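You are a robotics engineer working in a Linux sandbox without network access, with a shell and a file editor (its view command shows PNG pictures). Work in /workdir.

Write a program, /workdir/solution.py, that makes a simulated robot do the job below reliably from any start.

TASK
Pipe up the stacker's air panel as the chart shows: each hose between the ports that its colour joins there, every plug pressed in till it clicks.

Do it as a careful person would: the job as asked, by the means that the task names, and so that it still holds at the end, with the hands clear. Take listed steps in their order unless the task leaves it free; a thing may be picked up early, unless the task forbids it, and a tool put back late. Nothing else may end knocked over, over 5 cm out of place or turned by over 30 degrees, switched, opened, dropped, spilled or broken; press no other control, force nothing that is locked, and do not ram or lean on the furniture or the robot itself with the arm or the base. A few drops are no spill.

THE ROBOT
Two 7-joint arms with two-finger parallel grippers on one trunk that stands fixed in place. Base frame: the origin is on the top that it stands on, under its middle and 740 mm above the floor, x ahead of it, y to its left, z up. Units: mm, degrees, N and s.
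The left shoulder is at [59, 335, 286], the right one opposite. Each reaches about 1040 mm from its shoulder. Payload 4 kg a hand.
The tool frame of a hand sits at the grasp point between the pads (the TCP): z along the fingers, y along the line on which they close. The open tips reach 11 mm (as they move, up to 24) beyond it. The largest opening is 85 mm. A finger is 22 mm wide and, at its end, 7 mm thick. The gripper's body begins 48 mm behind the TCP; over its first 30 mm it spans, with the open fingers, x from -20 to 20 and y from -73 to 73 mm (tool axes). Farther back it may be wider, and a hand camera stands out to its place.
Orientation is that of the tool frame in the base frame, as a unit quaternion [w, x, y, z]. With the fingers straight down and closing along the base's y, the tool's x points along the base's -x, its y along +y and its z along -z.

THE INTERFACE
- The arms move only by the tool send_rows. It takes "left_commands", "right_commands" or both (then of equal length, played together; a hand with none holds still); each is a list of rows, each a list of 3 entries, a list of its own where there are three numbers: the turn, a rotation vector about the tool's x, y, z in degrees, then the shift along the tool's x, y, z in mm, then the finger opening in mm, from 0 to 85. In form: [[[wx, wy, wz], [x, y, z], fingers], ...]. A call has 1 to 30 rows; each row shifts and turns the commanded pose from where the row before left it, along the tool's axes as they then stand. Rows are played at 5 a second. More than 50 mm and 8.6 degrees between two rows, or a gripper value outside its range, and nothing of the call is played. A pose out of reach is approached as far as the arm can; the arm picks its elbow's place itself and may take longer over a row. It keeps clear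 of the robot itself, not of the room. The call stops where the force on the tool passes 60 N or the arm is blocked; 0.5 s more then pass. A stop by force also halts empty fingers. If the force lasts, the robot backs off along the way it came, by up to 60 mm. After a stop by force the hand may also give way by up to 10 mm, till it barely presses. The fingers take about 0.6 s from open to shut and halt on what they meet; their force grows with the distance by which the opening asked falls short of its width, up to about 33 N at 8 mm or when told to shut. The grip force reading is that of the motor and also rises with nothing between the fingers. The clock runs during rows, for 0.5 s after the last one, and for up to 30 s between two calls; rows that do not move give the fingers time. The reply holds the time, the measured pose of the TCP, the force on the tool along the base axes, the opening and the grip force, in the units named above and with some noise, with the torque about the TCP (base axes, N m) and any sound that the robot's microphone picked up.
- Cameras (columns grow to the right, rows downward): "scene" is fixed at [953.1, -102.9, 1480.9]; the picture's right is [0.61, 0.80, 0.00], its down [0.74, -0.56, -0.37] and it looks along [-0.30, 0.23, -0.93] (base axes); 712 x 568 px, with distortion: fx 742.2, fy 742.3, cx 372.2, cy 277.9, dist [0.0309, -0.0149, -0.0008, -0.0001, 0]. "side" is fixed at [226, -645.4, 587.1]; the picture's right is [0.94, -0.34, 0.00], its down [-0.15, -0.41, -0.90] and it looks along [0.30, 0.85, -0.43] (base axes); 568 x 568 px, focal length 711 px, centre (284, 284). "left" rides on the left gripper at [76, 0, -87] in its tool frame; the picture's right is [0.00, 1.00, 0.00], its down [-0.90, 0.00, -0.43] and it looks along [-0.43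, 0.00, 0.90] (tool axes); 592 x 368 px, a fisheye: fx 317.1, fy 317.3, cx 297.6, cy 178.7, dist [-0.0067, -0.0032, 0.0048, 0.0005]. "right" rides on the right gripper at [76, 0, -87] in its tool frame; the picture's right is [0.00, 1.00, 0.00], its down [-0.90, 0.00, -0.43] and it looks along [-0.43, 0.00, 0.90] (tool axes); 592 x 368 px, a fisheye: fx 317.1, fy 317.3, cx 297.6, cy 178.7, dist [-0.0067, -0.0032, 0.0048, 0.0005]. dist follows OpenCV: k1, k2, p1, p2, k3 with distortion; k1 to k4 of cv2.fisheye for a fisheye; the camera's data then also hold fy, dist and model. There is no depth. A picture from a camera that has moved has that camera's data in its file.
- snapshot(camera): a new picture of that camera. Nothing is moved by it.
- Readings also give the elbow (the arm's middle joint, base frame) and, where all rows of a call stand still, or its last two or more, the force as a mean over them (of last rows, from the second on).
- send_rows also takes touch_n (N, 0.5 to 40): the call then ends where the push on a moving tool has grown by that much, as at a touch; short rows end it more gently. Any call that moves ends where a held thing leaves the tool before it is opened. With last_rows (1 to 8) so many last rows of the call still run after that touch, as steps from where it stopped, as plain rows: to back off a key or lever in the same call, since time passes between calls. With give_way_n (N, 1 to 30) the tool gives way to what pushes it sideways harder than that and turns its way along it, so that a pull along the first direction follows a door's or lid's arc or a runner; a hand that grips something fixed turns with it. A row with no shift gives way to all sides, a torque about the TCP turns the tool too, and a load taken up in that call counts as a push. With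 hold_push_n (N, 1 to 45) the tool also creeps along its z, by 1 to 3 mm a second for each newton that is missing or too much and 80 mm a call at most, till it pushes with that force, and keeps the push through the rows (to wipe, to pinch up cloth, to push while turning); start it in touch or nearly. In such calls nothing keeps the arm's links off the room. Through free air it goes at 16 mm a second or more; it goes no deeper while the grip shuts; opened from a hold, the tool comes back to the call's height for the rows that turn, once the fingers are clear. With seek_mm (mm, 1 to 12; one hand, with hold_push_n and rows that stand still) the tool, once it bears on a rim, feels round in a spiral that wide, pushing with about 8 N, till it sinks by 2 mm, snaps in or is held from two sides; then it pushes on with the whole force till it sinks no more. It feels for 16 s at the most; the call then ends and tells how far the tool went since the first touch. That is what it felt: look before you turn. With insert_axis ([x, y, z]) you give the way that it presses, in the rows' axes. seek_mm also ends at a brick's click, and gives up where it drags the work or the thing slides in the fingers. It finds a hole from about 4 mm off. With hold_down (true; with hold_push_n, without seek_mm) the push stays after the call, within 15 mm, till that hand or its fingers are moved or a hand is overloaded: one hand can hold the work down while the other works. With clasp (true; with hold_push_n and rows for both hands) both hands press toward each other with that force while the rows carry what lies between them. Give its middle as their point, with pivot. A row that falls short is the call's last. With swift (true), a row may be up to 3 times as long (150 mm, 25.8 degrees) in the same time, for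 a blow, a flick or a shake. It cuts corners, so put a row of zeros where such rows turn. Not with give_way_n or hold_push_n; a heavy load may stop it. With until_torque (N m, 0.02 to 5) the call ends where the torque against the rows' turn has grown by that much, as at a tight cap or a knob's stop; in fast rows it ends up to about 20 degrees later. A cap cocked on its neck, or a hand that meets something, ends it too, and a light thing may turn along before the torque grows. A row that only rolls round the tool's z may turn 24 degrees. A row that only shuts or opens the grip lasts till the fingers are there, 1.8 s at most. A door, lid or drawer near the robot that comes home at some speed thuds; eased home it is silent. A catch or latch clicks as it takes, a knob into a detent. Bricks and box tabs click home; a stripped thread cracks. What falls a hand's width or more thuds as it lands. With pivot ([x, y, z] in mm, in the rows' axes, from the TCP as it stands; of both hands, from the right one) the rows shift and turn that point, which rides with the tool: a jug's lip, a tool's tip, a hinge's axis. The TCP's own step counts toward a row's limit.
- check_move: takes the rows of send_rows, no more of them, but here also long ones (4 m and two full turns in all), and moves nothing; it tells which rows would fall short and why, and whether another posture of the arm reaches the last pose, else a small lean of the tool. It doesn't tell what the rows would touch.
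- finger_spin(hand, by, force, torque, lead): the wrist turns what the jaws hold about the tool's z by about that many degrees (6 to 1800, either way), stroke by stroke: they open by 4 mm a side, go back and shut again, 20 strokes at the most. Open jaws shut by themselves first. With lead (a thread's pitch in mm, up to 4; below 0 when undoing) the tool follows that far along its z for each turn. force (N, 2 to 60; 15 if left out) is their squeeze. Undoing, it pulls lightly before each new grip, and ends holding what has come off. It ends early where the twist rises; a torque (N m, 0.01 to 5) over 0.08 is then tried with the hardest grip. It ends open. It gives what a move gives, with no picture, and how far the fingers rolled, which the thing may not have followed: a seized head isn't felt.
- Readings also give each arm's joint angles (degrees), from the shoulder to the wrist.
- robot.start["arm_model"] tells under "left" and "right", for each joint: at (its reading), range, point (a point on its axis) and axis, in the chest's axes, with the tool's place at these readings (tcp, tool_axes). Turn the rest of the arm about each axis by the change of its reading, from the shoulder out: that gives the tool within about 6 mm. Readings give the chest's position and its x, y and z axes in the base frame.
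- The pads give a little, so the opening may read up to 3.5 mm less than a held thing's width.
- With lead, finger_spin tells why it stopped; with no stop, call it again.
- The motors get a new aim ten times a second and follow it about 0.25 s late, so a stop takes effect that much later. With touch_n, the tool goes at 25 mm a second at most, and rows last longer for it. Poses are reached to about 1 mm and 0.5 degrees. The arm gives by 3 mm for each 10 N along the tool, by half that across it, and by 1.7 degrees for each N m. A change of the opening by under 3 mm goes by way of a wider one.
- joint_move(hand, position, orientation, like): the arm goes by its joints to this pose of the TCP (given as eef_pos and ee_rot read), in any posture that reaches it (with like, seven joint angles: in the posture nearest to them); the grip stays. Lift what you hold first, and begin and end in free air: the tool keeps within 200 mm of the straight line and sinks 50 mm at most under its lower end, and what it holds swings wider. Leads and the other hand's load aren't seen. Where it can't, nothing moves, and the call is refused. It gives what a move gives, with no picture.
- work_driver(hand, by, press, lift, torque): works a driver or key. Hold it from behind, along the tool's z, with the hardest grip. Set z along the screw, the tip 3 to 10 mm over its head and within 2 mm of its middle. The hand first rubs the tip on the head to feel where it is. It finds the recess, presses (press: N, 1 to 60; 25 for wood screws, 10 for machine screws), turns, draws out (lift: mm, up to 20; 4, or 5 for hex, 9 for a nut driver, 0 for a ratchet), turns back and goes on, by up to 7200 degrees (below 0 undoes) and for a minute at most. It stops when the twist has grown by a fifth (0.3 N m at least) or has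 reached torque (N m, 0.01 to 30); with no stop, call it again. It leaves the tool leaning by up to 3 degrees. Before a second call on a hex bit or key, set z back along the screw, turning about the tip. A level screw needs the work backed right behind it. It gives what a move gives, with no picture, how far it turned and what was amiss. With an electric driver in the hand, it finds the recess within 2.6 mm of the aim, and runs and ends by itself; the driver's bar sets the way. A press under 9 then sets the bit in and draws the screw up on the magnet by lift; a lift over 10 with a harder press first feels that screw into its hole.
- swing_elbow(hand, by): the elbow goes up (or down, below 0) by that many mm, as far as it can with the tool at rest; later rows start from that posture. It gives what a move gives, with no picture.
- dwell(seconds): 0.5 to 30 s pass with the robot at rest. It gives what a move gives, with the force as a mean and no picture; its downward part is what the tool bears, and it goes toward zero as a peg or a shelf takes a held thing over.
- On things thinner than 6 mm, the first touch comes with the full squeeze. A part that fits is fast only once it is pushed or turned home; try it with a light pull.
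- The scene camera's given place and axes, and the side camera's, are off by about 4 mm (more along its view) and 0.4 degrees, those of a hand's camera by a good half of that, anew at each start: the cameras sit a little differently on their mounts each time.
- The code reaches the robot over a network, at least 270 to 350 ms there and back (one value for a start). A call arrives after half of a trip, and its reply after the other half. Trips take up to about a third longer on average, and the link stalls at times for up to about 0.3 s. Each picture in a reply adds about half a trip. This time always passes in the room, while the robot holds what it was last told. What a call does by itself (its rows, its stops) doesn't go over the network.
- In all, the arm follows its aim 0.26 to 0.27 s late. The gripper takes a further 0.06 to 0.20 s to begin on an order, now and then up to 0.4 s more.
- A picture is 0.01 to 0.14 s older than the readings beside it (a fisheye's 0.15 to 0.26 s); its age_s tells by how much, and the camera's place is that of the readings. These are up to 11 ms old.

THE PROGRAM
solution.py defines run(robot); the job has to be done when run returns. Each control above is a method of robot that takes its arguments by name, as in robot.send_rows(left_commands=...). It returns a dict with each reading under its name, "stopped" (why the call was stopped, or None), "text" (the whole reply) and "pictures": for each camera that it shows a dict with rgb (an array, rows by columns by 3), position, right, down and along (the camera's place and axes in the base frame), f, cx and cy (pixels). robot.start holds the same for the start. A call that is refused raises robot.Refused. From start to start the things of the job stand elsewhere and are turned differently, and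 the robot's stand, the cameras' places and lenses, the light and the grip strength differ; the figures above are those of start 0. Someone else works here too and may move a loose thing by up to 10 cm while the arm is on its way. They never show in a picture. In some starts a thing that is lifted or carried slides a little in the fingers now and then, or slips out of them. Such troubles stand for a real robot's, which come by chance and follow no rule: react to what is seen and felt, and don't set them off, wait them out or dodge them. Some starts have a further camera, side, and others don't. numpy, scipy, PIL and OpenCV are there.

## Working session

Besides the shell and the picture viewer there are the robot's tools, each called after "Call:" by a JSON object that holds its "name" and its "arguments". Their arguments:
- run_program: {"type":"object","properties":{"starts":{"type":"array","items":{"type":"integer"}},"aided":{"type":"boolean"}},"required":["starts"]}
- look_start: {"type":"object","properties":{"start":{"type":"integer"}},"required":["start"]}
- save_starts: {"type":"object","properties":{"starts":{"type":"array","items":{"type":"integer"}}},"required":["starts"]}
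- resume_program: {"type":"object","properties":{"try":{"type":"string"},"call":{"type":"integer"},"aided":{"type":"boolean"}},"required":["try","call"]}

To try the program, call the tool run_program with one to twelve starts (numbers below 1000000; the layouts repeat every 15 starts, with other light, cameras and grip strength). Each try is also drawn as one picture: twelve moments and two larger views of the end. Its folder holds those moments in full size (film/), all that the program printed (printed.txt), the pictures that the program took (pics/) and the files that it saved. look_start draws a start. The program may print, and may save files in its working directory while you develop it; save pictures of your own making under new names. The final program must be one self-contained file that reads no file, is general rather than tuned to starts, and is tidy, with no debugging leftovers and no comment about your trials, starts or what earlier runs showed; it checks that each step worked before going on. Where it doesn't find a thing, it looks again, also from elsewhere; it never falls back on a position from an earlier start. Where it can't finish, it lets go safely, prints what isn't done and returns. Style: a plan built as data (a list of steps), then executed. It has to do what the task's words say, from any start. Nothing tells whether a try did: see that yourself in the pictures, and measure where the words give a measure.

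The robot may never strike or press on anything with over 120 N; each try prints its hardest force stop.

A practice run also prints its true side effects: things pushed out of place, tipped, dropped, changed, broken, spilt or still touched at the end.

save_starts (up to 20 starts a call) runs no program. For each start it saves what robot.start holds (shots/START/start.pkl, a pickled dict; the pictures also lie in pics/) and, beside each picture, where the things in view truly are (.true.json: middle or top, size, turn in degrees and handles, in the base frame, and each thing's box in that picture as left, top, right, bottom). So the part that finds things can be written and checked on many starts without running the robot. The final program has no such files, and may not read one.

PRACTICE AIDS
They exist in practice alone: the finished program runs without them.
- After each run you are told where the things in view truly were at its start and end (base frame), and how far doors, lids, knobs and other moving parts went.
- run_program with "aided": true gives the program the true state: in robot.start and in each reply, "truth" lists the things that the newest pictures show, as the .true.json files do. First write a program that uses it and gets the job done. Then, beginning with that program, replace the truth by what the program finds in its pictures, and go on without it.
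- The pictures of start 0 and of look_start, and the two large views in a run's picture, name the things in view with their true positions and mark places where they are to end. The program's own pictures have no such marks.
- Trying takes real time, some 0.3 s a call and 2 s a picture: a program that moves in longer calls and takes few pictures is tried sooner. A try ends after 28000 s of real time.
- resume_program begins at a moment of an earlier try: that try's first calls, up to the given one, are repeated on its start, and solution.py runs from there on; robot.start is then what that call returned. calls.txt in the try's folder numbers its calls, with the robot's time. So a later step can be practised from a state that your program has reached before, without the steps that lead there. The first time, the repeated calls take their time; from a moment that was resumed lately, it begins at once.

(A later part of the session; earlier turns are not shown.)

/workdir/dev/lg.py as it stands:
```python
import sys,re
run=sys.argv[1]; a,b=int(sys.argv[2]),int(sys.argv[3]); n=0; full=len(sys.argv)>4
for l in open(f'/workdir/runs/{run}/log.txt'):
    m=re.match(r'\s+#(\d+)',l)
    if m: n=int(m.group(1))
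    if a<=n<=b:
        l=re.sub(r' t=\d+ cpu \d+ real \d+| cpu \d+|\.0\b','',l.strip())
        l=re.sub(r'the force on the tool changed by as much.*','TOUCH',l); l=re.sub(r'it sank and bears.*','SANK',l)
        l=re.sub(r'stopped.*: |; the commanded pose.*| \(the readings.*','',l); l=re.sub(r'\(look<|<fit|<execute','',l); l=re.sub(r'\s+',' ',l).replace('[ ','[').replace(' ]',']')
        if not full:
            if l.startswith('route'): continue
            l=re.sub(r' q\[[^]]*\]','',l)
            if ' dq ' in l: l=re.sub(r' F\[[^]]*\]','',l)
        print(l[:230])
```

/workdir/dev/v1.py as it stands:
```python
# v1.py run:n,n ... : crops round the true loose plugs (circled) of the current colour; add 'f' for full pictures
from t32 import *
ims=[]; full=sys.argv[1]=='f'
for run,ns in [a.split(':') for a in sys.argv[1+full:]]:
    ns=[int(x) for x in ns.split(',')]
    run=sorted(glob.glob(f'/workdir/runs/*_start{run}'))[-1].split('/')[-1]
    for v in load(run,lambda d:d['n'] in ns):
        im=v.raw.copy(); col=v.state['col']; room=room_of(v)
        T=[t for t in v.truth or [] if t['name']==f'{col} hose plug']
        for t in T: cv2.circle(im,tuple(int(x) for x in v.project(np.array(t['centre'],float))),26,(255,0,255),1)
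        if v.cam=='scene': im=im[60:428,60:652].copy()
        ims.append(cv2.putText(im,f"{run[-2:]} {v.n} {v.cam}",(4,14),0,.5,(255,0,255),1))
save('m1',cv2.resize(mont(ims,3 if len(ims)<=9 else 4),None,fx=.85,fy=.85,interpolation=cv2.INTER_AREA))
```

View /workdir/dev/m1.png

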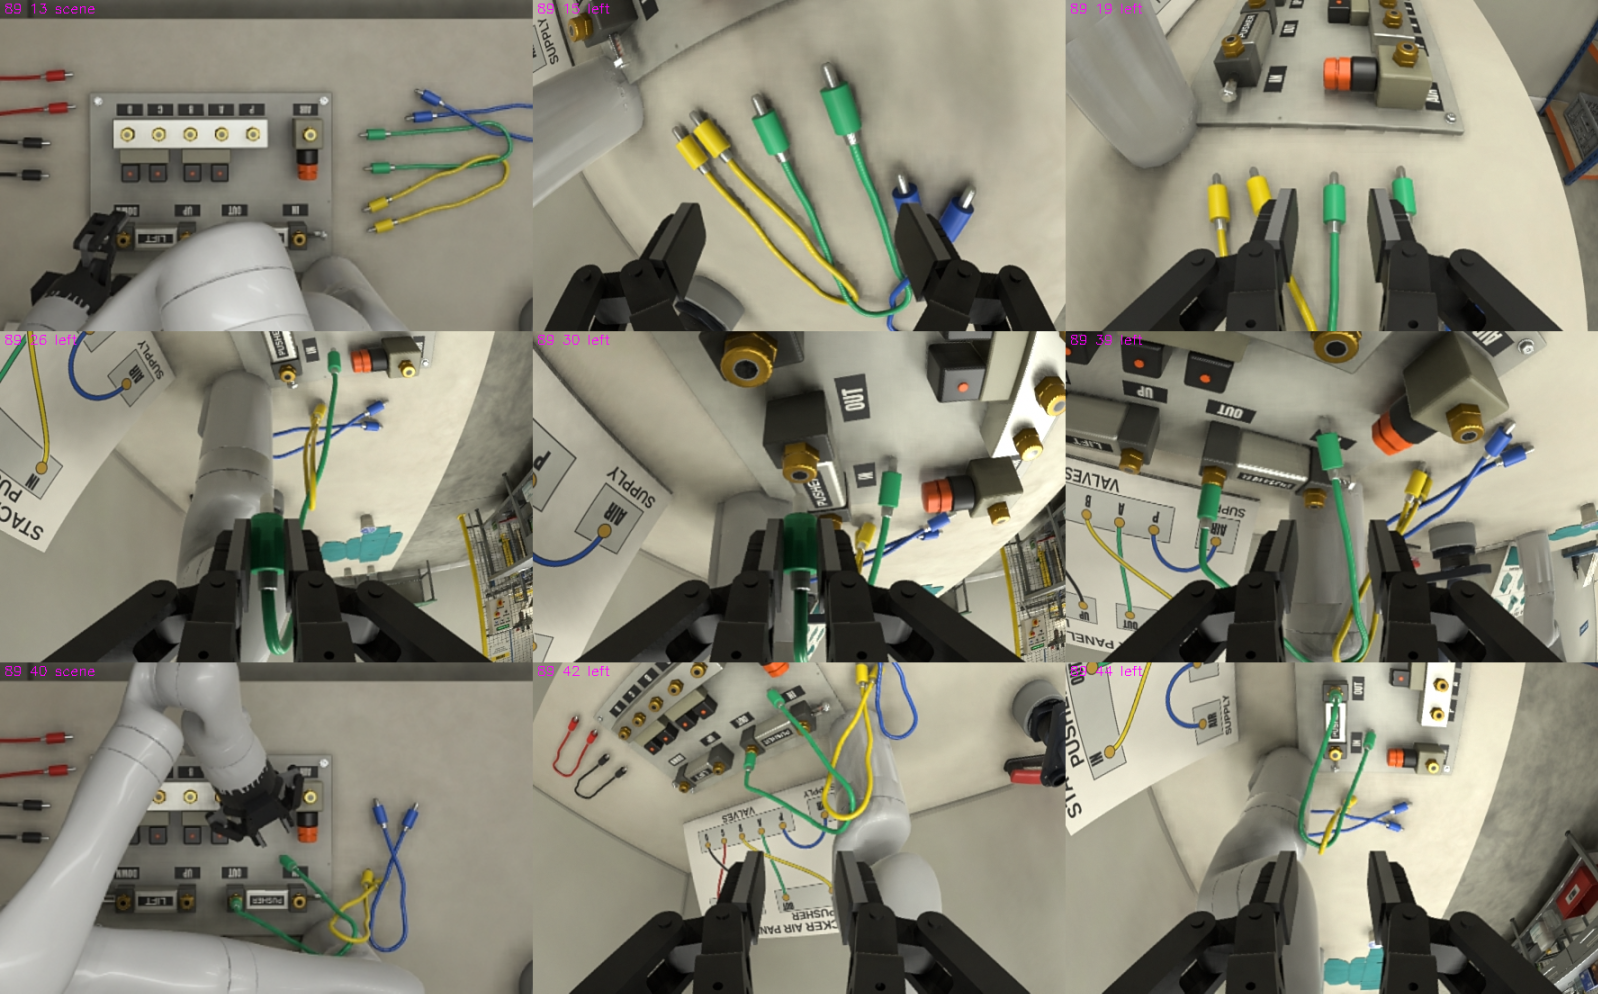

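```bash
cd /workdir/dev; export OMP_NUM_THREADS=1 OPENBLAS_NUM_THREADS=1; python3 lg.py 016_start89 58 130 | grep -v " dq " | cut -c1-170 | head -70; cat src/50_plugs.py
```

```text
#58 l rows 1 p[305. 499.1 74.8] F[-0. -0.3 0.6] w32.5
#59 l rows 7 touch=7 p[352. 512.2 124.9] F[-0.4 0. 0.2] w32.5
#60 look left press_in<seat_second) true [([290, 495, 59], 168, 0), ([140, 475, 69], 159, 1)]
#61 look scene (scene<seat_second) true [([290, 495, 59], 168, 0), ([140, 475, 69], 159, 1)]
== fit yellow 2
refresh
#63 look left look_at<look_anew) true [([161, 315, 20], 68, 37), ([174, 307, 16], 77, 54)]
refresh
#65 look left look_at<look_anew) true [([161, 315, 20], 68, 37), ([174, 307, 16], 77, 54)]
refresh
#66 look scene (scene<leads<locate) true [([161, 315, 20], 68, 37), ([174, 307, 16], 77, 54)]
#68 look left look_at<look_anew) true [([161, 315, 20], 68, 37), ([174, 307, 16], 77, 54)]
refresh
#71 look left look_at<look_anew) true [([161, 315, 20], 68, 37), ([174, 307, 16], 77, 54)]
refresh
#73 look scene (scene<leads<locate) true [([161, 315, 20], 68, 37), ([174, 307, 16], 77, 54)]
#75 look left look_at<look_anew) true [([161, 315, 20], 68, 37), ([174, 307, 16], 77, 54)]
refresh [157.6 326.6 44.4] ax[-96 28 9] m0.41 v1 err[-4.9 12. 24.5] tilt 85/37
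#80 look left look_at<look_anew) true [([161, 315, 20], 68, 37), ([174, 307, 16], 77, 54)]
refresh
#83 look left look_at<look_anew) true [([161, 315, 20], 68, 37), ([174, 307, 16], 77, 54)]
refresh [165.6 303.2 8.] ax[-81 59 0] m0.40 v1f err[-9.6 -2.9 -8.] tilt 90/54
#86 look left look_at<look_anew) true [([161, 315, 20], 68, 37), ([174, 307, 16], 77, 54)]
refresh [162.4 316.6 21.6] ax[-57 -23 -79] m0.44 v2 err[0.6 1.2 0.4] tilt 38/37
#90 look left look_at<look_anew) true [([161, 315, 20], 68, 37), ([174, 307, 16], 77, 54)]
refresh
#92 look left look_at<look_anew) true [([161, 315, 20], 68, 37), ([174, 307, 16], 77, 54)]
refresh
#94 look left look_at<look_anew) true [([161, 315, 20], 68, 37), ([174, 307, 16], 77, 54)]
refresh
#97 look left look_at<look_anew) true [([161, 315, 20], 68, 37), ([174, 307, 16], 77, 54)]
refresh
#99 look left look_at<look_anew) true [([161, 315, 20], 68, 37), ([174, 307, 16], 77, 54)]
refresh
#101 look left look_at<look_anew) true [([161, 315, 20], 68, 37), ([174, 307, 16], 77, 54)]
refresh
#103 look left look_at<look_anew) true [([161, 315, 20], 68, 37), ([174, 307, 16], 77, 54)]
refresh
#106 look left look_at<look_anew) true [([161, 315, 20], 68, 37), ([174, 307, 16], 77, 54)]
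refresh
#108 look left look_at<look_anew) true [([161, 315, 20], 68, 37), ([174, 307, 16], 77, 54)]
refresh
#111 look left look_at<look_anew) true [([161, 315, 20], 68, 37), ([174, 307, 16], 77, 54)]
refresh
#113 look left look_at<look_anew) true [([161, 315, 20], 68, 37), ([174, 307, 16], 77, 54)]
refresh
!! fit the yellow hose: no loose yellow plug can be made out
== fit blue 2
refresh
#115 look left look_at<look_anew) true [([255, 216, 9], -114, 95), ([259, 260, 8], -75, 90)]
refresh [255.6 260.8 7.9] ax[96 26 0] m0.38 v1f err[-2. 1.2 -0.1] tilt 90/90
#117 look left look_at<look_anew) true [([255, 216, 9], -114, 95), ([259, 260, 8], -75, 90)]
refresh [256.5 260.9 8.] ax[97 26 2] m0.86 v2f err[-1.1 1.3 0.1] tilt 89/90 | [252.9 218.2 9.6] ax[90 -41 15] m0.60 v1 err[-0.7 1.6 0.8] tilt 81/95
#118 look scene (scene<follow<locate) true [([255, 216, 9], -114, 95), ([259, 260, 8], -75, 90)]
first_plug blue right cost 19.9 tilt 55 plug [-280. 33.2 8.] x-from 105 -> AIR from -150 bend 102 top 269 59deg
#122 look right look_at<survey_ports) true [([255, 216, 9], -114, 95), ([259, 260, 8], -75, 90)]
#124 look right look_at<survey_ports) true [([255, 216, 9], -114, 95), ([259, 260, 8], -75, 90)]
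!! fit the blue hose: the right arm can't get there
== fit blue 2
refresh [252.8 218.1 7.9] ax[92 -38 1] m0.79 v1f err[-0.8 1.6 -1.1] tilt 89/95 | [256.2 260.2 8.1] ax[96 26 -1] m0.78 v1f err[-1.4 0.6 0.] tilt 90/90
#125 look scene (scene<follow<locate) true [([255, 216, 9], -114, 95), ([259, 260, 8], -75, 90)]
first_plug None
staging blue left cost 19.9 tilt -45 plug [-280.4 32.7 8.1] x-from -75 grip [17.4 0. 6.8] back 0 top [0. 0. 318.3] -> [-280.2 -57.3 8.] dir -15
#129 look left refresh<g) true [([255, 216, 9], -114, 95), ([259, 260, 8], -75, 90)]
refresh [252.4 217.9 8.4] ax[92 -40 4] m1.04 v2f err[-1.2 1.3 -0.6] tilt 88/95 | [256.2 260.1 8.2] ax[96 26 0] m0.97 v2f err[-1.4 0.5 0.2] tilt 90/90
#130 l rows 6 touch=12 p[277.9 266.3 41.6] F[-1.3 -0.2 -0.3] w32.5
# ---------------------------------------------------------------- finding the plugs

def plug_match(view, colour, middles, axes):
    """How well plugs at these places explain a picture, up to about 1; what is hidden counts for nothing."""
    sight = unit(middles - view.pose.p)
    facing = dot(sight, axes)[:, None, None]
    side = unit(np.cross(axes, sight))[:, None]
    depth = np.cross(axes[:, None], side)
    ahead = np.cross(sight[:, None], side)
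    step = np.maximum(1.3, 1.1 * view.pixel_size(middles))[:, None, None]

    # Six parts of four pairs of points each, one point on the plug's colour and one off it: the sleeve's
    # two sides, its two ends where nipple and ferrule leave them free, the hose, and the sleeve's middle.
    across, along = (v[:, None] for v in grid([-1.0, 1.0], [-9.5, -3.0, 3.0, 9.5]))
    outline, outward = [along * axes[:, None] + SLEEVE_RADIUS * across * side], [across * side]
    end, across = (v[:, None] for v in grid([-1.0, 1.0], [-0.78, -0.65, 0.65, 0.78]))
    bulge = end * np.sqrt(1 - across ** 2) * np.sign(facing)
    outline.append(end * SLEEVE_HALF * axes[:, None] + SLEEVE_RADIUS * (across * side + bulge * depth))
    outward.append(end * ahead)
    outline, outward = np.concatenate(outline, 1), np.concatenate(outward, 1)
    along, across = (v[:, None] for v in grid([-28.0, -35.0], [-1.0, 1.0]))
    hose, flank = along * axes[:, None], across * (HOSE_RADIUS + 2.5 + step) * side
    core = np.array([[-8.0], [-3.0], [3.0], [8.0]]) * axes[:, None]
    front = np.array([[21.0], [25.0], [29.0], [33.0]]) * axes[:, None]
    inside = np.concatenate([outline - step * outward, hose, core], 1)
    outside = np.concatenate([outline + step * outward, hose + flank, front], 1)
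    values = view.sample(view.layer(colour) + 2 * view.free, middles[:, None] + np.stack([inside, outside]))
    seen = (values.min(0) >= 1.999).reshape(-1, 6, 4)
    parts = (contrast(colour, *(values - 2)).reshape(-1, 6, 4) * seen).sum(-1) / 4
    share = seen.mean(-1)
    worst = np.where(share > 0.4, parts / np.maximum(share, 0.4), 1).min(-1)
    return 0.65 * parts.mean(-1) + 0.35 * worst * share.mean(-1)


def trail(view, plug):
    """How clearly a picture shows a hose that leaves the plug, from 0 to 1; what is hidden counts for half."""
    root, back = view.project(plug.at(np.array([-23.0, -24.0]))) @ [1, 1j]
    size = view.pixel_size(plug.middle)
    stretch = np.clip(abs(back - root) * size, 0.6, 1.0) / size
    lean, bend = (v[:, None] for v in grid(np.radians(np.arange(-24, 25, 8)), np.radians(np.arange(-10, 11, 2))))
    course = np.exp(1j * (np.angle(back - root) + lean + bend * np.arange(12)))
    flank = 1j * course * ((HOSE_RADIUS + 3) / size + 1)
    points = root + 5 * stretch * np.cumsum(course, 1) + np.array([0, 1, -1])[:, None, None] * flank
    values = values_at(view.layer(plug.colour) + 2 * view.free, np.stack([points.real, points.imag], -1)) - 2
    ridge = contrast(plug.colour, values[0], values[1:].max(0)).clip(0, 0.7) / 0.7
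    return np.where(values.min(0) > -0.001, ridge, 0.5).mean(1).max()


def refine(score, plug, spread):
    """The plug near this one with the highest score, which becomes its match."""
    R = frame(plug.axis, UP if plug.lying else [1, 0, 0])

    def unpack(x):
        return plug.middle + x[..., :3], unit(np.insert(np.radians(x[..., 3:]), 2, 1.0, -1) @ R.T)

    x, match = anneal(lambda x: score(*unpack(x)), np.zeros(5), spread, 8, 72)
    return Plug(plug.colour, *unpack(x), match)


def distinct(plugs, view, gap=11.0):
    """The best matching plugs first, without those that show in the same place as a better one."""
    kept = []
    for plug in sorted(plugs, key=lambda p: -p.match):
        sight = plug.middle - view.pose.p
        if all(norm(np.cross(sight, unit(other.middle - view.pose.p))) > gap for other in kept):
            kept.append(plug)
    return kept


def likeliest(view, colour, middles, axes, most):
    """Those of these plugs that a picture bears out best."""
    match = plug_match(view, colour, middles, axes)
    plugs = distinct([Plug(colour, middles[i], axes[i], match[i]) for i in np.argsort(-match)[:600]], view)[:5 * most]
    return sorted(plugs, key=lambda plug: -plug.match - 0.6 * trail(view, plug))[:most]


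def spot_lying(view, colour, allowed, most=3):
    """The plugs that seem to lie flat on the bench in a picture, at allowed places."""
    size = abs(view.pose.p[2]) / view.f[0] * 1.15
    middles = view.on_level(peaks(view.layer(colour), SLEEVE_RADIUS / size, 0.06, 150), SLEEVE_RADIUS)
    middles = middles[allowed(middles)]
    if not len(middles):
        return []
    index, yaw, along = grid(np.arange(len(middles)), np.arange(0, 360, 15), [-4, 0, 4])
    plugs = likeliest(view, colour, middles[index] + along[:, None] * heading(yaw), heading(yaw), most)
    return [refine(functools.partial(plug_match, view, colour), plug, [3, 3, 1e-6, 1e-6, 8]) for plug in plugs]


def leaning(*rings):
    """Axes in rings round the downward one, each ring given by its angle from that and its number of axes."""
    return np.concatenate([heading(np.arange(n) * 360 / n) * np.sin(np.radians(angle)) - UP * np.cos(np.radians(angle))
                           for angle, n in rings])


def spot_anywhere(view, colour, allowed, most=3):
    """The plugs, at any height and slope, that a picture seems to show at allowed places."""
    middles = []
    for radius in (7, 11, 17):
        places = view.pose.p + view.rays(peaks(view.layer(colour), radius, 0.06, 300))[:, None] * np.geomspace(95, 460, 13)[:, None]
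        middles.append(places[allowed(places)][:250])
    middles = np.concatenate(middles)
    if not len(middles):
        return []
    axes = leaning((0, 1), (18, 6), (42, 10), (66, 14), (90, 20), (118, 12), (150, 6))
    i, j = grid(np.arange(len(middles)), np.arange(len(axes)))
    return [refine(functools.partial(plug_match, view, colour), plug, [5, 5, 5, 14, 14])
            for plug in likeliest(view, colour, middles[i], axes[j], most)]


def spot(view, colour, room, allowed):
    """The plugs that a hand's picture shows at allowed places, measured, the clearest first."""
    guesses = spot_lying(view, colour, allowed) + spot_anywhere(view, colour, allowed)
    plugs = [settle([view], plug, room) for plug in guesses if plug.match > 0.35]
    return distinct([plug for plug in plugs if allowed(plug.middle[None])[0]], view)


def settle(views, plug, room):
    """Measures a plug; as lying flat on the bench or the plate unless the pictures tell otherwise."""
    eye = views[-1].pose.p
    sight = unit(plug.middle - eye)
    best = measure(views, plug)
    if len(views) == 1:
        mirrored = Plug(plug.colour, best.middle, best.axis - 2 * (best.axis @ sight) * sight)
        best = min(best, measure(views, mirrored), key=lambda fit: fit.misfit + 25 * fit.axis[2] ** 2 * (1 - fit.axis[2] ** 2))
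    if best.middle[2] < 35 and sight[2] < -0.2:
        level = SLEEVE_RADIUS + min(room.ground(best.middle), PANEL_BLOCKS[0, 4])
        middle = best.middle + (len(views) == 1) * sight * (level - best.middle[2]) / sight[2]
        flat = measure(views, Plug(plug.colour, middle, unit(best.axis - sight * best.axis[2] / sight[2])), level)
        if flat.misfit < best.misfit + 18:
            return flat
    return best


def follow_up(view, known, fresh, room):
    """A known plug measured anew with one more picture, in which these plugs were spotted; None if it isn't there."""
    sight = view.pose.p - known.middle
    views = [old for old in known.views if angle_between(old.pose.p - known.middle, sight) > 15][-2:] + [view]
    starts = [known] + [plug for plug in fresh if norm(plug.middle - known.middle) < 25]
    fits = [fit for fit in (settle(views, start, room) for start in starts) if fit.agreed]
    if not fits and certain(known) and any(norm(np.cross(plug.middle - known.middle, unit(sight))) < 4 for plug in starts[1:]):
        return replace(known, views=views)
    return min(fits, key=lambda fit: fit.misfit, default=None)


def certain(plug):
    """Whether a plug is known well enough to reach for it: seen lying flat, or from two sides."""
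    sights = np.array([view.pose.p - plug.middle for view in plug.views]).reshape(-1, 3)
    spread = angle_between(sights[:, None], sights).max(initial=0)
    return plug.match > CLEAR_MATCH and (spread > 28 or plug.flat and norm(sights).min() < 330)
```

```bash
cd /workdir/dev; cat src/48_outline.py src/55_seek.py; sed -n 1,152p src/40_view.py
```

```text
# ---------------------------------------------------------------- measuring a plug by the outline of its sleeve

SIDE_POINTS = grid([-1.0, 1.0], np.linspace(-10.5, 10.5, 8))             # side, place along the sleeve
END_POINTS = grid([-1.0, 1.0], np.radians([-60, -49, -38, 38, 49, 60]))  # end, angle round its rim
RIM_RADIUS, RIM_HALF = 7.85, 12.75                                       # a sleeve's size as its rounded edges show it
EDGE_NOISE, VIEW_SHIFT, VIEW_BLOOM = 0.3, 0.7, 0.2                       # pixels, mm, pixels


def outline(view, middles, axes, nudge=0.0):
    """The pixels of points on the outlines of sleeves; nudge slides the points along the outline."""
    middles, axes = middles[..., None, :], axes[..., None, :]
    eye = view.pose.p - middles
    height = dot(eye, axes)[..., None]
    near, share = unit(eye - height * axes), RIM_RADIUS / np.maximum(norm(eye - height * axes)[..., None], 9)
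    across = np.cross(axes, near)
    side, along = (v[:, None] for v in SIDE_POINTS)
    sides = (along + nudge) * axes + RIM_RADIUS * (side * np.sqrt(1 - share ** 2) * across + share * near)
    end, angle = END_POINTS[0][:, None], END_POINTS[1][:, None] + nudge / RIM_RADIUS
    bulge = np.where(end * height > RIM_HALF, -1, 1)
    ends = end * RIM_HALF * axes + RIM_RADIUS * (np.sin(angle) * across + bulge * np.cos(angle) * near)
    return view.project(middles + np.concatenate([sides, ends], -2))


def find_edges(view, colour, middle, axis, reach):
    """Seeks the sleeve's edge across its outline: the pixels, the normals, which are found and which are in sight."""
    pixels = outline(view, middle, axis)
    normals = unit(outline(view, middle, axis, 0.3) - pixels)[:, ::-1] * [1, -1]
    normals *= np.sign(dot(normals, pixels - view.project(middle)))[:, None]
    t = np.arange(-reach - 3, reach + 3.01, 0.25)
    lines = pixels[:, None] + t[:, None] * normals[:, None]
    rgb, like = values_at(view.rgb, lines, cv2.INTER_CUBIC), values_at(view.layer(colour), lines)
    slope = norm(np.roll(rgb, 2, 1) - np.roll(rgb, -2, 1))
    leaves = contrast(colour, np.roll(like, 7, 1), np.roll(like, -7, 1))
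    best = (slope / (rgb.max(-1) + 0.3) * leaves.clip(0) * np.exp(-0.5 * (t / reach) ** 2) * (np.abs(t) <= reach)).argmax(1)
    rows = np.arange(len(best))
    weight = (slope - 0.5 * slope[rows, best, None]).clip(1e-9) * (np.abs(t - t[best, None]) < 1.6)
    offset = weight @ t / weight.sum(1)
    free = values_at(view.free, lines)
    in_sight = free[:, np.abs(t) <= 3].min(1) > 0.99
    return pixels + offset[:, None] * normals, normals, in_sight & (leaves[rows, best] > 0.25), in_sight


def measure(views, plug, level=None):
    """Fits a plug to its edges in the pictures, as lying flat with its middle at a level if one is given.

    Each picture may be a little shifted and blurred on its own.
    """
    base = frame(plug.axis, UP if plug.lying else [1, 0, 0])
    x = np.zeros(5 + 3 * len(views))
    spread = np.array([30, 30, 30, 40, 40] + [VIEW_SHIFT, VIEW_SHIFT, VIEW_BLOOM] * len(views))
    steps = np.vstack([np.zeros(len(x)), 0.02 * np.eye(len(x))])

    def unpack(x):
        own = x[..., 5:].reshape(x.shape[:-1] + (-1, 3))
        middle = plug.middle + x[..., :3]
        axis = unit(np.insert(np.radians(x[..., 3:5]), 2, 1.0, -1) @ base.T)
        return middle, axis, [(middle + own[..., i, :2] @ view.pose.R[:, :2].T, own[..., i, 2:]) for i, view in enumerate(views)]

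    for reach in (6.0, 4.0, 2.5, 2.0):
        _, axis, seen = unpack(x)
        edges = [find_edges(view, plug.colour, place, axis, reach) for view, (place, _) in zip(views, seen)]
        found = np.concatenate([edge[2] for edge in edges])
        for _ in range(4):
            middle, axis, seen = unpack(x + steps)
            misses = np.hstack([dot(outline(view, place, axis) - pixels, normals) + bloom
                                for view, (place, bloom), (pixels, normals, _, _) in zip(views, seen, edges)]) / EDGE_NOISE
            beliefs = (x + steps) / spread
            if level is not None:
                beliefs = np.column_stack([beliefs, (middle[:, 2] - level) / 0.6, np.degrees(axis[:, 2]) / 1.0])
            trust = found / np.sqrt(1 + (misses[0] / reach) ** 2)
            terms = np.hstack([misses * trust, beliefs])
            J = (terms[1:] - terms[0]) / 0.02
            x = x - np.linalg.solve(J @ J.T + 0.02 * np.eye(len(x)), J @ terms[0])
    in_sight = np.array([edge[3] for edge in edges])
    errors = np.where(found, np.abs(misses[0]), 99).reshape(in_sight.shape)
    middle, axis, seen = unpack(x)
    fit = Plug(plug.colour, middle, axis, views=list(views), flat=level is not None)
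    fit.misfit = (4 * np.log1p((np.minimum(errors, 5) / 2) ** 2) * in_sight).sum() + (beliefs[0] ** 2).sum()
    agreement = ((errors < 3) & in_sight).sum(1) / np.maximum(in_sight.sum(1), 14)
    matches = agreement * [plug_match(view, plug.colour, place[None], axis[None])[0] * (0.4 + 0.6 * trail(view, fit))
                           for view, (place, _) in zip(views, seen)]
    fit.match = matches.max() + 0.25 * np.sort([0, *matches])[-2]
    fit.agreed = agreement.min() > 0.5 and matches.min() > 0.2
    return fit


# ---------------------------------------------------------------- seeking a plug among look-alikes, in several pictures at once

SURFACE = np.array(  # on sleeve, ferrule and hose: radius, angle from the side that faces the camera, place along the plug
    [(SLEEVE_RADIUS, angle, along) for angle in (-50, 50, 0) for along in (-11, -4.5, 2.5, 9)]
    + [(5, 0, -17.5), (5, 0, -21), (HOSE_RADIUS, 0, -25.5), (HOSE_RADIUS, 0, -29)], float)


def pattern_match(view, colour, middles, axes):
    """How well a picture shows an even sleeve, a bright ferrule and a hose at these places: up to 1, and 0 if hidden."""
    axes, eye = axes[:, None], unit(view.pose.p - middles)[:, None]
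    side = unit(np.cross(axes, eye))
    near, gap = np.cross(side, axes), 1.1 + 1.2 * view.pixel_size(middles)[:, None, None]
    radius, angle, along = SURFACE.T[..., None]
    tail = np.array([[-28.0], [-34.0]]) * axes
    parts = [along * axes + radius * (np.cos(np.radians(angle)) * near + np.sin(np.radians(angle)) * side),
             along[:8] * axes + np.sign(angle[:8]) * (SLEEVE_RADIUS + gap) * side,
             SLEEVE_HALF * axes + SLEEVE_RADIUS * near + gap * np.cross(eye, side),
             tail, tail + (HOSE_RADIUS + gap) * side, tail - (HOSE_RADIUS + gap) * side]
    values = view.sample(view.layer(colour) + 2 * view.free, middles[:, None] + np.concatenate(parts, 1)) - 2
    sleeve, ferrule, root, beside, beyond, hose, left, right = np.split(values, [12, 14, 16, 24, 25, 27, 29], 1)
    level = np.median(sleeve, 1)[:, None]
    signs = [ramp(sleeve, 0.25, 0.55) - ramp(np.abs(sleeve - level), 0, 0.25), ramp(sleeve[:, :8] - beside, 0, 0.25),
             0.2 * ramp(sleeve[:, 11:] - beyond, 0, 0.25), 0.5 * ramp(level - ferrule, 0.05, 0.4),
             0.5 * ramp(root - ferrule[:, 1:], 0.05, 0.4), 0.6 * (ramp(hose - np.maximum(left, right), 0.03, 0.3) - ramp(hose, 0.5, 0.2))]
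    return (values.min(1) > -0.001) * np.maximum(-0.33, (sum(sign.mean(1) for sign in signs) - 2) / 1.8)


def hose_ends(view, colour):
    """How much each pixel looks like the place where a hose enters a bright ferrule with a sleeve behind it."""
    if (colour, "ends") not in view.layers:
        padded, best = np.pad(view.layer(colour), 50), np.zeros_like(view.free)
        for scale, angle in zip(*grid([0.8, 1.15, 1.65, 2.3], np.radians(np.arange(0, 360, 15)))):
            places = scale * np.exp(1j * angle) * np.array([-3.5, -8, -12, -9 + 6j, -9 - 6j, 2.5, 14 + 4j, 14 - 4j, 19])
            values = [padded[50 + y:, 50 + x:][:best.shape[0], :best.shape[1]] for x, y in np.rint([places.real, places.imag]).astype(int).T]
            hose, sleeve = np.min(values[:3], 0), np.min(values[6:], 0)
            ridge = np.minimum(2 * hose - values[3] - values[4], 3 * (hose - np.maximum(values[3], values[4])) + 0.25)
            best = np.maximum(best, np.minimum(np.minimum(hose, sleeve) - values[5], ridge))
        view.layers[colour, "ends"] = cv2.dilate(ramp(best, 0.05, 0.4), np.ones((3, 3), np.uint8))
    return view.layers[colour, "ends"]


def spot_upright(view, colour, middle):
    """A plug that hangs or stands about an arch's span from this place, or None."""
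    def score(middles, axes):
        return plug_match(view, colour, middles, axes) + pattern_match(view, colour, middles, axes)

    azimuth, span, height = grid(np.arange(0, 360, 2), np.arange(55, 126, 5), np.arange(-24, 25, 4))
    middles = middle + span[:, None] * heading(azimuth) + height[:, None] * UP
    middles = middles[np.argsort(-view.sample(hose_ends(view, colour), middles + ROOT_LENGTH * UP)
                                 - view.sample(view.layer(colour), middles))[:3000]]
    scores = score(middles, np.tile(-UP, (len(middles), 1)))
    guesses = distinct([Plug(colour, middles[i], -UP, scores[i]) for i in np.argsort(-scores)[:300]], view)[:5]
    plug = max((refine(score, guess, [3, 3, 3, 8, 8]) for guess in guesses), key=lambda plug: plug.match)
    return plug if plug.match > 1.15 else None


def seek(views, anchor, allowed):
    """The loose plug near this seated one that the pictures together speak for most, with those that bear it out; or None."""
    colour, span = anchor.colour, np.arange(-170, 171, 2.5)

    def matches(middles, axes):
        return np.array([pattern_match(view, colour, middles, axes)
                         * (norm(np.cross(anchor.middle - middles, unit(middles - view.pose.p))) > 9) for view in views])

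    def score(middles, axes):
        return matches(middles, axes).sum(0)

    ends = np.stack(grid(span + anchor.middle[0], span + anchor.middle[1], np.arange(6, 125, 2.5)), -1)
    ends = ends[norm(ends - anchor.root) > 12]
    ends = ends[np.argsort(-sum(view.sample(hose_ends(view, colour), ends) for view in views))[:1500]]
    axes = leaning((0, 1), (14, 6), (28, 12), (44, 14), (62, 14), (85, 16))
    middles = ends[:, None] + (ROOT_LENGTH - 1) * axes
    i, j = np.nonzero(allowed(middles))
    guesses = [Plug(colour, middles[i[k], j[k]], axes[j[k]]) for k in np.argsort(-score(middles[i, j], axes[j]))[:200]] if len(i) else []
    plugs = sorted((refine(score, guess, [3, 3, 3, 8, 8]) for guess in apart(guesses, 9)[:8]), key=lambda plug: -plug.match)
    if not plugs or plugs[0].match < 1:
        return None
    plug, rival = plugs[0], max((other.match for other in plugs if norm(other.middle - plugs[0].middle) > 12), default=0)
    plug.views = [view for view, match in zip(views, matches(plug.middle[None], plug.axis[None])[:, 0]) if match > 0.3]
    plug.match = min(1, 0.45 + 0.3 * (plug.match - max(rival, 0.9)))
    fit = measure(plug.views, plug) if len(plug.views) > 1 else plug
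    if norm(fit.middle - plug.middle) < 5 and angle_between(fit.axis, plug.axis) < 8:
        plug.middle, plug.axis = (plug.middle + fit.middle) / 2, unit(plug.axis + fit.axis)
    return plug


# ---------------------------------------------------------------- pictures

class Mount:
    """What is learnt about one camera: how it really sits, and the colour it gives the bench."""

    def __init__(self, spread):
        self.spread = np.array(spread, float)
        self.tints = []
        self.learn(np.zeros(6))

    def learn(self, error):
        self.error, self.correction = error, small_pose(error)


class View:
    """One picture with the geometry of its camera."""

    def __init__(self, picture, mount, tool=None, opening=None):
        self.mount, self.tool, self.opening = mount, tool, opening
        u, _, v = np.linalg.svd(np.array([picture["right"], picture["down"], picture["along"]], float).T)
        self.given = Pose(np.array(picture["position"], float), u @ v)
        self.f = np.array([picture["f"], picture.get("fy", picture["f"])], float)
        self.centre = np.array([picture["cx"], picture["cy"]], float)
        self.k = np.array(picture.get("dist", np.zeros(5)), float)
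        self.fisheye = picture.get("model") == "fisheye"
        rgb = np.asarray(picture["rgb"], np.float32)
        self.rgb = rgb / self._bench_colour(rgb)
        self.layers = {}
        self.free = self._past_fingers()

    def _bench_colour(self, rgb):
        pixels = rgb[::3, ::3].reshape(-1, 3) + 1
        grey = pixels.mean(1)
        pale = np.ptp(pixels, axis=1) < 0.4 * grey
        low, high = np.percentile(grey[pale], (60, 95))
        colour = np.median(pixels[pale & (grey >= low) & (grey <= high)], 0)
        self.mount.tints.append(colour / colour.mean())
        return (np.median(self.mount.tints, 0) * colour.mean()).astype(np.float32)

    def _past_fingers(self):
        """One where the picture shows the room, zero where it shows the hand that carries the camera."""
        free = np.ones(self.rgb.shape[:2], np.float32)
        if self.tool is not None:
            h, tip = self.opening / 2, finger_reach(self.opening)
            parts = ([(11, h, tip), (11, h + 8, tip), (11, h, tip - 38), (11, h + 15, tip - 38), (11, h + 12, tip - 14)],
                     [(20, h + 2, tip - 40), (14, h + 38, tip - 48), (14, h / 2 + 56, -84), (20, 6, -84)],
                     [(30, 0, -70), (30, 30, -70), (30, 0, -80), (30, 30, -80)])
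            for corners, side in itertools.product(parts, (1, -1)):
                points = self.tool.points([(x * s, y * side, z) for x, y, z in corners for s in (1, -1)])
                cv2.fillConvexPoly(free, cv2.convexHull(self.project(points).round().astype(np.int32)), 0)
        return free

    @property
    def pose(self):
        return self.given * self.mount.correction

    def _distort(self, n):
        k, x, y = self.k, n[..., :1], n[..., 1:]
        r2 = x * x + y * y
        if self.fisheye:
            return n * (1 + r2 * (k[0] + r2 * (k[1] + r2 * (k[2] + r2 * k[3]))))
        skew = np.concatenate([2 * k[2] * x * y + k[3] * (r2 + 2 * x * x), k[2] * (r2 + 2 * y * y) + 2 * k[3] * x * y], -1)
        return n * (1 + r2 * (k[0] + r2 * (k[1] + r2 * k[4]))) + skew

    def project(self, points, pose=None):
        c = (pose or self.pose).local(points)
        if self.fisheye:
            r = np.hypot(c[..., :1], c[..., 1:2]) + 1e-9
            n = c[..., :2] / r * np.minimum(np.arctan2(r, c[..., 2:]), 1.6)
        else:
            n = np.clip(c[..., :2] / np.maximum(c[..., 2:], 1), -1.5, 1.5)
        return self._distort(n) * self.f + self.centre

    def rays(self, pixels):
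        seen = (np.asarray(pixels, float) - self.centre) / self.f
        n = seen.copy()
        for _ in range(6):
            n += seen - self._distort(n)
        r = norm(n)[..., None] + 1e-9
        c = np.concatenate([n * np.sin(r) / r, np.cos(r)] if self.fisheye else [n, np.ones_like(r)], -1)
        return unit(c) @ self.pose.R.T

    def on_level(self, pixels, z):
        """Where these pixels' rays meet the level z."""
        rays, eye = self.rays(pixels), self.pose.p
        return eye + rays * (z - eye[2]) / np.minimum(rays[..., 2:], -1e-3)

    def shows(self, points):
        return self.sample(self.free, points) > 0.99

    def sample(self, layer, points):
        """The layer's values at the places where these points show."""
        return values_at(layer, self.project(points))

    def pixel_size(self, points):
        """How many mm a pixel spans at these points."""
        return norm(points - self.given.p) / self.f[0]

    def layer(self, colour):
        """How much each pixel looks like this colour, from 0 to 1."""
        if colour not in self.layers:
            self.layers[colour] = likeness(self.rgb, colour) * self.free
        return self.layers[colour]


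def values_at(layer, pixels, blend=cv2.INTER_LINEAR):
    """A layer's values at these pixels; zero outside the picture."""
    flat = pixels.astype(np.float32).reshape(-1, 2)
    values = cv2.remap(layer, np.resize(flat, (-(-len(flat) // 1024), 1024, 2)), None, blend)
    return values.reshape((-1,) + layer.shape[2:])[:len(flat)].reshape(pixels.shape[:-1] + layer.shape[2:])


def likeness(rgb, colour):
    """For colours given as shares of the bench's colour."""
    r, g, b = np.moveaxis(rgb, -1, 0)
    top = rgb.max(-1) + 0.06
    if colour == "blue":
        return ramp((b - np.maximum(r, g)) / top, 0.10, 0.40)
    if colour == "green":
        return ramp((g - r) / top, 0.12, 0.42) * ramp((g - b) / top, 0.0, 0.10)
    if colour == "red":
        return ramp((r - np.maximum(g, b)) / top, 0.15, 0.55) * ramp((g - b) / top, 0.22, 0.12)
    if colour == "black":
        return ramp(np.log(top), -0.1, -2.1) * ramp(np.ptp(rgb, axis=-1) / top, 0.45, 0.25)
    golden = ramp((np.minimum(r, g) - b) / top, 0.12, 0.52)
    if colour == "yellow":
        return golden * ramp(g / (r + 0.01), 0.76, 0.86)
    return golden * ramp(g / (r + 0.01), 0.50, 0.62)


def contrast(colour, inside, outside):
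    """How well two likenesses fit a thing of this colour against something else; a shadow is half black."""
    if colour == "black":
        return ramp(inside, 0.15, 0.35) * np.clip(5 * (inside - outside), -1, 1)
    return inside - outside


def blobs(layer, smallest, largest):
    """The middles of the patches in a layer whose area in pixels lies between these."""
    _, _, stats, middles = cv2.connectedComponentsWithStats((layer > 0.5).astype(np.uint8))
    area = stats[1:, cv2.CC_STAT_AREA]
    return middles[1:][(area >= smallest) & (area <= largest)]


def peaks(layer, radius, least, most=60):
    """The pixels, strongest first, at which a layer shows a round patch of about this radius."""
    patch = cv2.GaussianBlur(layer, (0, 0), 0.6 * radius) - cv2.GaussianBlur(layer, (0, 0), 1.5 * radius)
    size = 2 * int(np.ceil(radius)) + 1
    rows, cols = np.nonzero((patch >= cv2.dilate(patch, np.ones((size, size), np.uint8))) & (patch > least))
    return np.stack([cols, rows], -1)[np.argsort(-patch[rows, cols])[:most]].astype(float)
```

```bash
cd /workdir/dev; export OMP_NUM_THREADS=1 OPENBLAS_NUM_THREADS=1; python3 v1.py f 89:63,65,68,75,83,86,90,92,94
```

```text
(no output)
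```

View /workdir/dev/m1.png

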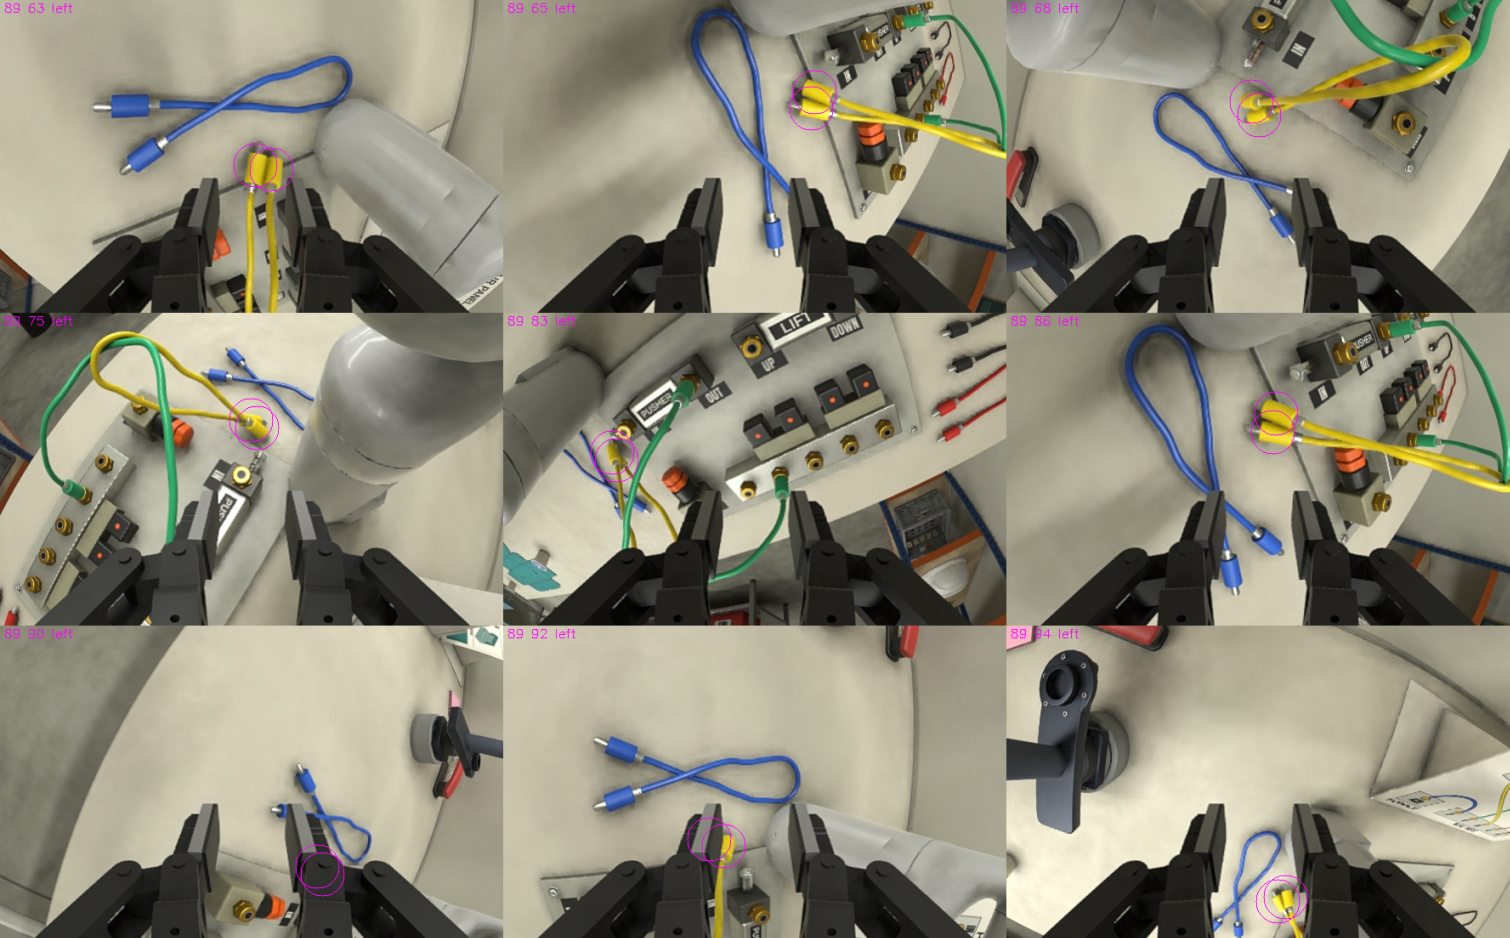

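```bash
cd /workdir/dev; python3 lg.py 016_start76 262 276 | cut -c1-190; echo; python3 lg.py 016_start85 112 130 | cut -c1-190; echo; python3 lg.py 016_start83 84 112 | grep -v " dq "| cut -c1-200
```

```text
#262 l rows 4 hold_=2 p[628.8 342.4 78.1] F[0.2 -0.2 2.6] w16.3
#263 l rows 1 p[628.6 342.6 76.] F[-0.1 0.3 0.5] w32.4
#264 l rows 7 touch=7 p[647.9 306.7 133.7] F[0.3 0.2 0.] w32.4
#265 look left press_in<seat_second) true [([406, 351, 69], -20, 1), ([622, 354, 60], 13, 1)]
#266 look scene (scene<seat_second) true [([406, 351, 69], -20, 1), ([622, 354, 60], 13, 1)]
== fit blue 2
refresh
#267 l dq 1 p[471.8 91.1 79.6] w32.4
#268 look left look_at<look_anew) true [([452, 66, 8], 120, 90), ([428, 108, 8], 120, 90)]
refresh [426.6 104.8 8.1] ax[86 50 0] m1.08 v2f err[-0.1 -2.4 0.1] tilt 90/90 | [450.8 63.4 8.1] ax[86 50 0] m0.98 v2f err[0.1 -1.9 0.1] tilt 90/90
#269 look scene (scene<follow<locate) true [([452, 66, 8], 120, 90), ([428, 108, 8], 120, 90)]
first_plug blue left cost 7.8 tilt 45 plug [-326.4 -84.1 8.1] x-from -15 -> AIR from -150 bend 102 top 208 27deg
#270 l dq 1 p[506.9 -151.4 254.5] w32.4
#271 l dq 59 p[442.4 -119.6 77.4] w32.4 the arm was blocked
txt the left forearm leant on something, up to 70 N
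txt hardest press of base, trunk or arm so far: 70 N
txt stops so far: 1
#272 l dq 1 p[506.7 -150.5 255.5] w32.4
txt the left forearm leant on something, up to 9 N
txt hardest press of base, trunk or arm so far: 70 N
txt stops so far: 1
#273 l rows 7 touch=7 p[481.3 -120.1 312.2] F[-0.4 -0.7 0.6] w32.4
txt hardest press of base, trunk or arm so far: 70 N
txt stops so far: 1
!! fit the blue hose: the left arm was the arm was blocked
== fit blue 2
#274 look left refresh<g) true [([452, 66, 8], 120, 90), ([428, 108, 8], 120, 90)]
refresh
#275 l dq 1 p[413.9 98.5 82.4] w32.4
txt hardest press of base, trunk or arm so far: 70 N
txt stops so far: 1
#276 look left look_at<look_anew) true [([452, 66, 8], 120, 90), ([428, 108, 8], 120, 90)]
refresh [451.9 63.6 7.8] ax[86 51 -1] m1.00 v1f err[1.1 -1.7 -0.2] tilt 90/90 | [427.7 105.1 8.] ax[87 50 0] m0.87 v1f err[1. -2.2 -0.] tilt 90/90

#112 l rows 1 p[588.8 110.4 27.6] F[-0. 0.1 -0.1] w16
#113 l rows 19 p[581.4 103.5 292.1] F[0. 0.5 -0.9] w16
#114 l dq 2 p[653.8 288.8 350.] w16
#115 l dq 1 p[623.7 470.6 304.8] w16
#116 r rows 0 p[449.2 -511.1 400.3] F[-0.2 -0.1 -0.1] w85.2
#117 look left partner<g) true [([619, 490, 289], -157, 2), ([540, 467, 175], -159, 11)]
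in-hand err (n,y,a) [-0.2 -0.3 0.6] tilt believed 0 true 2
partner [513.4 489.9 156.1] ax[-2 21 -98] m1.32 v0 az 180 true rel [-78.7 -22.5 -116.2] az -164
#118 r rows 0 p[449.2 -511.1 400.3] F[-0.1 -0.2 0.1] w85.2
#119 look left partner<g) true [([619, 490, 289], -157, 2), ([540, 467, 175], -159, 11)]
in-hand err (n,y,a) [-0.2 -0.3 0.6] tilt believed 0 true 2
partner None true rel [-78.7 -22.5 -116.2] az -164
#120 r rows 0 p[449.2 -511.1 400.3] F[0.1 0.1 -0.] w85.2
#121 look left partner<g) true [([619, 490, 289], -157, 2), ([540, 467, 175], -159, 11)]
in-hand err (n,y,a) [-0.2 -0.3 0.6] tilt believed 0 true 2
partner [528.2 475.9 171.4] ax[-14 30 -94] m1.31 v0 az -171 true rel [-78.7 -22.5 -116.2] az -164
#122 r rows 0 p[449.2 -511.1 400.3] F[-0.1 0.1 0.] w85.2
#123 look left partner<g) true [([619, 490, 289], -157, 2), ([540, 467, 175], -159, 11)]
in-hand err (n,y,a) [-0.2 -0.3 0.6] tilt believed 0 true 2
partner None true rel [-78.7 -22.5 -116.2] az -164
#124 r rows 0 p[449.2 -511.1 400.3] F[-0.1 0.1 0.1] w85.2
#125 look left partner<g) true [([619, 490, 289], -157, 2), ([540, 467, 175], -159, 11)]
in-hand err (n,y,a) [-0.2 -0.3 0.6] tilt believed 0 true 2
partner None true rel [-78.7 -22.5 -116.2] az -164
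turn False DOWN from -120 bend -102 finish 7.7
#126 l rows 17 p[623.9 472.2 108.9] F[-0.2 0.7 -0.5] w16
#127 look left partner<g) true [([619, 491, 93], -156, 1), ([550, 471, 32], -159, 10)]
in-hand err (n,y,a) [0.1 -0.2 0.9] tilt believed 0 true 1
partner None true rel [-68.8 -20.1 -63.4] az -164
#128 l rows 17 p[624.6 471.3 303.9] F[0.2 0.1 0.4] w16
!! fit the red hose: the other end of the red hose doesn't hang free
#129 l rows 1 p[624.5 471.2 303.5] F[-0.2 0.2 -0.2] w16
#130 l dq 1 p[556.8 136.5 292.8] w16

#84 l rows 1 p[630.5 162.2 30.8] F[-0. 0.2 0.1] w47.5
#85 l rows 7 touch=7 p[606.5 136.6 91.2] F[0.2 -0.6 -0.2] w47.5
#86 look left refresh<g) true [([572, 104, 8], 126, 90), ([556, 120, 8], 137, 90)]
refresh [574.7 106.5 7.9] ax[-81 -58 0] m0.66 v1f err[1.5 1.6 -0.1] tilt 90/90 | [558.4 123. 7.8] ax[-69 -73 0] m0.63 v1f err[1.3 1.9 -0.2] tilt 90/90
#87 look scene (scene<follow<locate) true [([572, 104, 8], 126, 90), ([556, 120, 8], 137, 90)]
first_plug red left cost 21.8 tilt 35 plug [-210.1 -92.1 7.9] x-from 171 -> DOWN from -120 bend -102 top 208 27deg
#88 l rows 1 p[606.6 137.1 90.8] F[0.1 -0.2 -0.] w31.6
#91 look left refresh<g) true [([572, 104, 8], 126, 90), ([556, 120, 8], 137, 90)]
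refresh [575. 106.2 8.] ax[-81 -58 0] m1.11 v2f err[1.8 1.3 0.] tilt 90/90
#92 l rows 7 touch=12 p[588.1 114. 48.8] F[0. -0.2 0.5] w22.8
miss [1.1 -1.1 0.3] 0.2deg
#93 l rows 6 touch=10 p[587.6 114.1 31.1] F[1.9 -1.2 9.] w22.2
miss [1.6 0.1 4.6] 0.3deg
!! fit the red hose: the fingers met something on their way to the red plug
#94 l rows 1 p[587.8 113.9 31.8] F[1.1 -0.8 1.] w32.1
#95 l rows 7 touch=7 p[589.6 118.9 96.6] F[0.2 -0.4 -0.1] w31.6
miss [-2.1 2.1 -5.] 0.5deg
== fit red 2
#96 look left refresh<g) true [([572, 103, 8], 126, 90), ([556, 119, 8], 136, 90)]
refresh [575.4 105.5 8.2] ax[-81 -58 1] m0.95 v1f err[2.1 1.6 0.2] tilt 90/90
#98 look left look_at<look_anew) true [([572, 103, 8], 126, 90), ([556, 119, 8], 136, 90)]
refresh [559.5 121. 7.8] ax[-69 -72 1] m0.98 v2f err[2.5 0.9 -0.2] tilt 90/90 | [575.5 105.4 7.8] ax[-81 -59 1] m0.83 v1f err[2.3 1.6 -0.2] tilt 90/90
#99 look scene (scene<follow<locate) true [([572, 103, 8], 126, 90), ([556, 119, 8], 136, 90)]
first_plug None
staging red left cost 26.5 tilt -15 plug [-210.2 -93.4 7.8] x-from -9 grip [18.5 0. -6.5] back 0 top [0. 0. 260.1] -> [-464.8 33.8 8.] dir 165
#101 look left refresh<g) true [([572, 103, 8], 126, 90), ([556, 119, 8], 136, 90)]
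refresh [576.2 106. 7.8] ax[-81 -59 1] m0.90 v1f err[3. 2.1 -0.2] tilt 90/90 | [559.8 121.3 7.9] ax[-69 -72 0] m0.87 v2f err[2.7 1.2 -0.1] tilt 90/90
#102 l rows 7 touch=12 p[576.1 106.6 47.5] F[-0.2 0.3 -0.2] w22.5
#103 l rows 6 touch=10 p[584. 105.6 31.8] F[1.6 -4.2 7.5] w22.3
miss [2.4 -4.3 5.5] 0.5deg
!! fit the red hose: the fingers met something on their way to the red plug
#104 l rows 1 p[585. 105.6 30.] F[1.7 -1.7 1.] w32.8
#105 l rows 7 touch=7 p[566.6 99.5 94.6] F[0.4 -0.1 0.3] w32.5
miss [-3.8 4.5 -3.] 0.1deg
== fit red 2
#106 look left refresh<g) true [([574, 101, 8], 127, 90), ([556, 120, 8], 136, 90)]
refresh [577.9 103.6 7.7] ax[-79 -61 0] m0.95 v1f err[2.7 1.7 -0.3] tilt 90/90 | [560. 123. 7.8] ax[-69 -72 0] m0.74 v1f err[2.9 2. -0.2] tilt 90/90
#107 look scene (scene<follow<locate) true [([574, 101, 8], 127, 90), ([556, 120, 8], 136, 90)]
first_plug None
staging red left cost 28.5 tilt -15 plug [-209.8 -96.4 7.7] x-from -8 grip [18.5 0. -6.5] back 0 top [0. 0. 259.9] -> [-273.5 137. 8.] dir 15
#109 look left refresh<g) true [([574, 101, 8], 127, 90), ([556, 120, 8], 136, 90)]
refresh [577. 103.3 7.8] ax[-80 -61 1] m1.14 v2f err[1.8 1.4 -0.2] tilt 90/90 | [559.1 122.6 7.8] ax[-69 -72 2] m0.95 v2f err[2.1 1.6 -0.2] tilt 89/90
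#110 l rows 6 touch=12 p[579.6 104.3 47.9] F[-0.1 -0.2 0.2] w23.6
miss [1.7 0.2 0.3] 0.3deg
#111 l rows 6 touch=10 p[582.8 103.3 31.9] F[0.6 -3.3 6.6] w23
miss [0.5 -4. 5.6] 0.5deg
!! fit the red hose: the fingers met something on their way to the red plug
#112 l rows 1 p[583.1 102.9 32.5] F[-0.2 -0.7 1.6] w32.2
```

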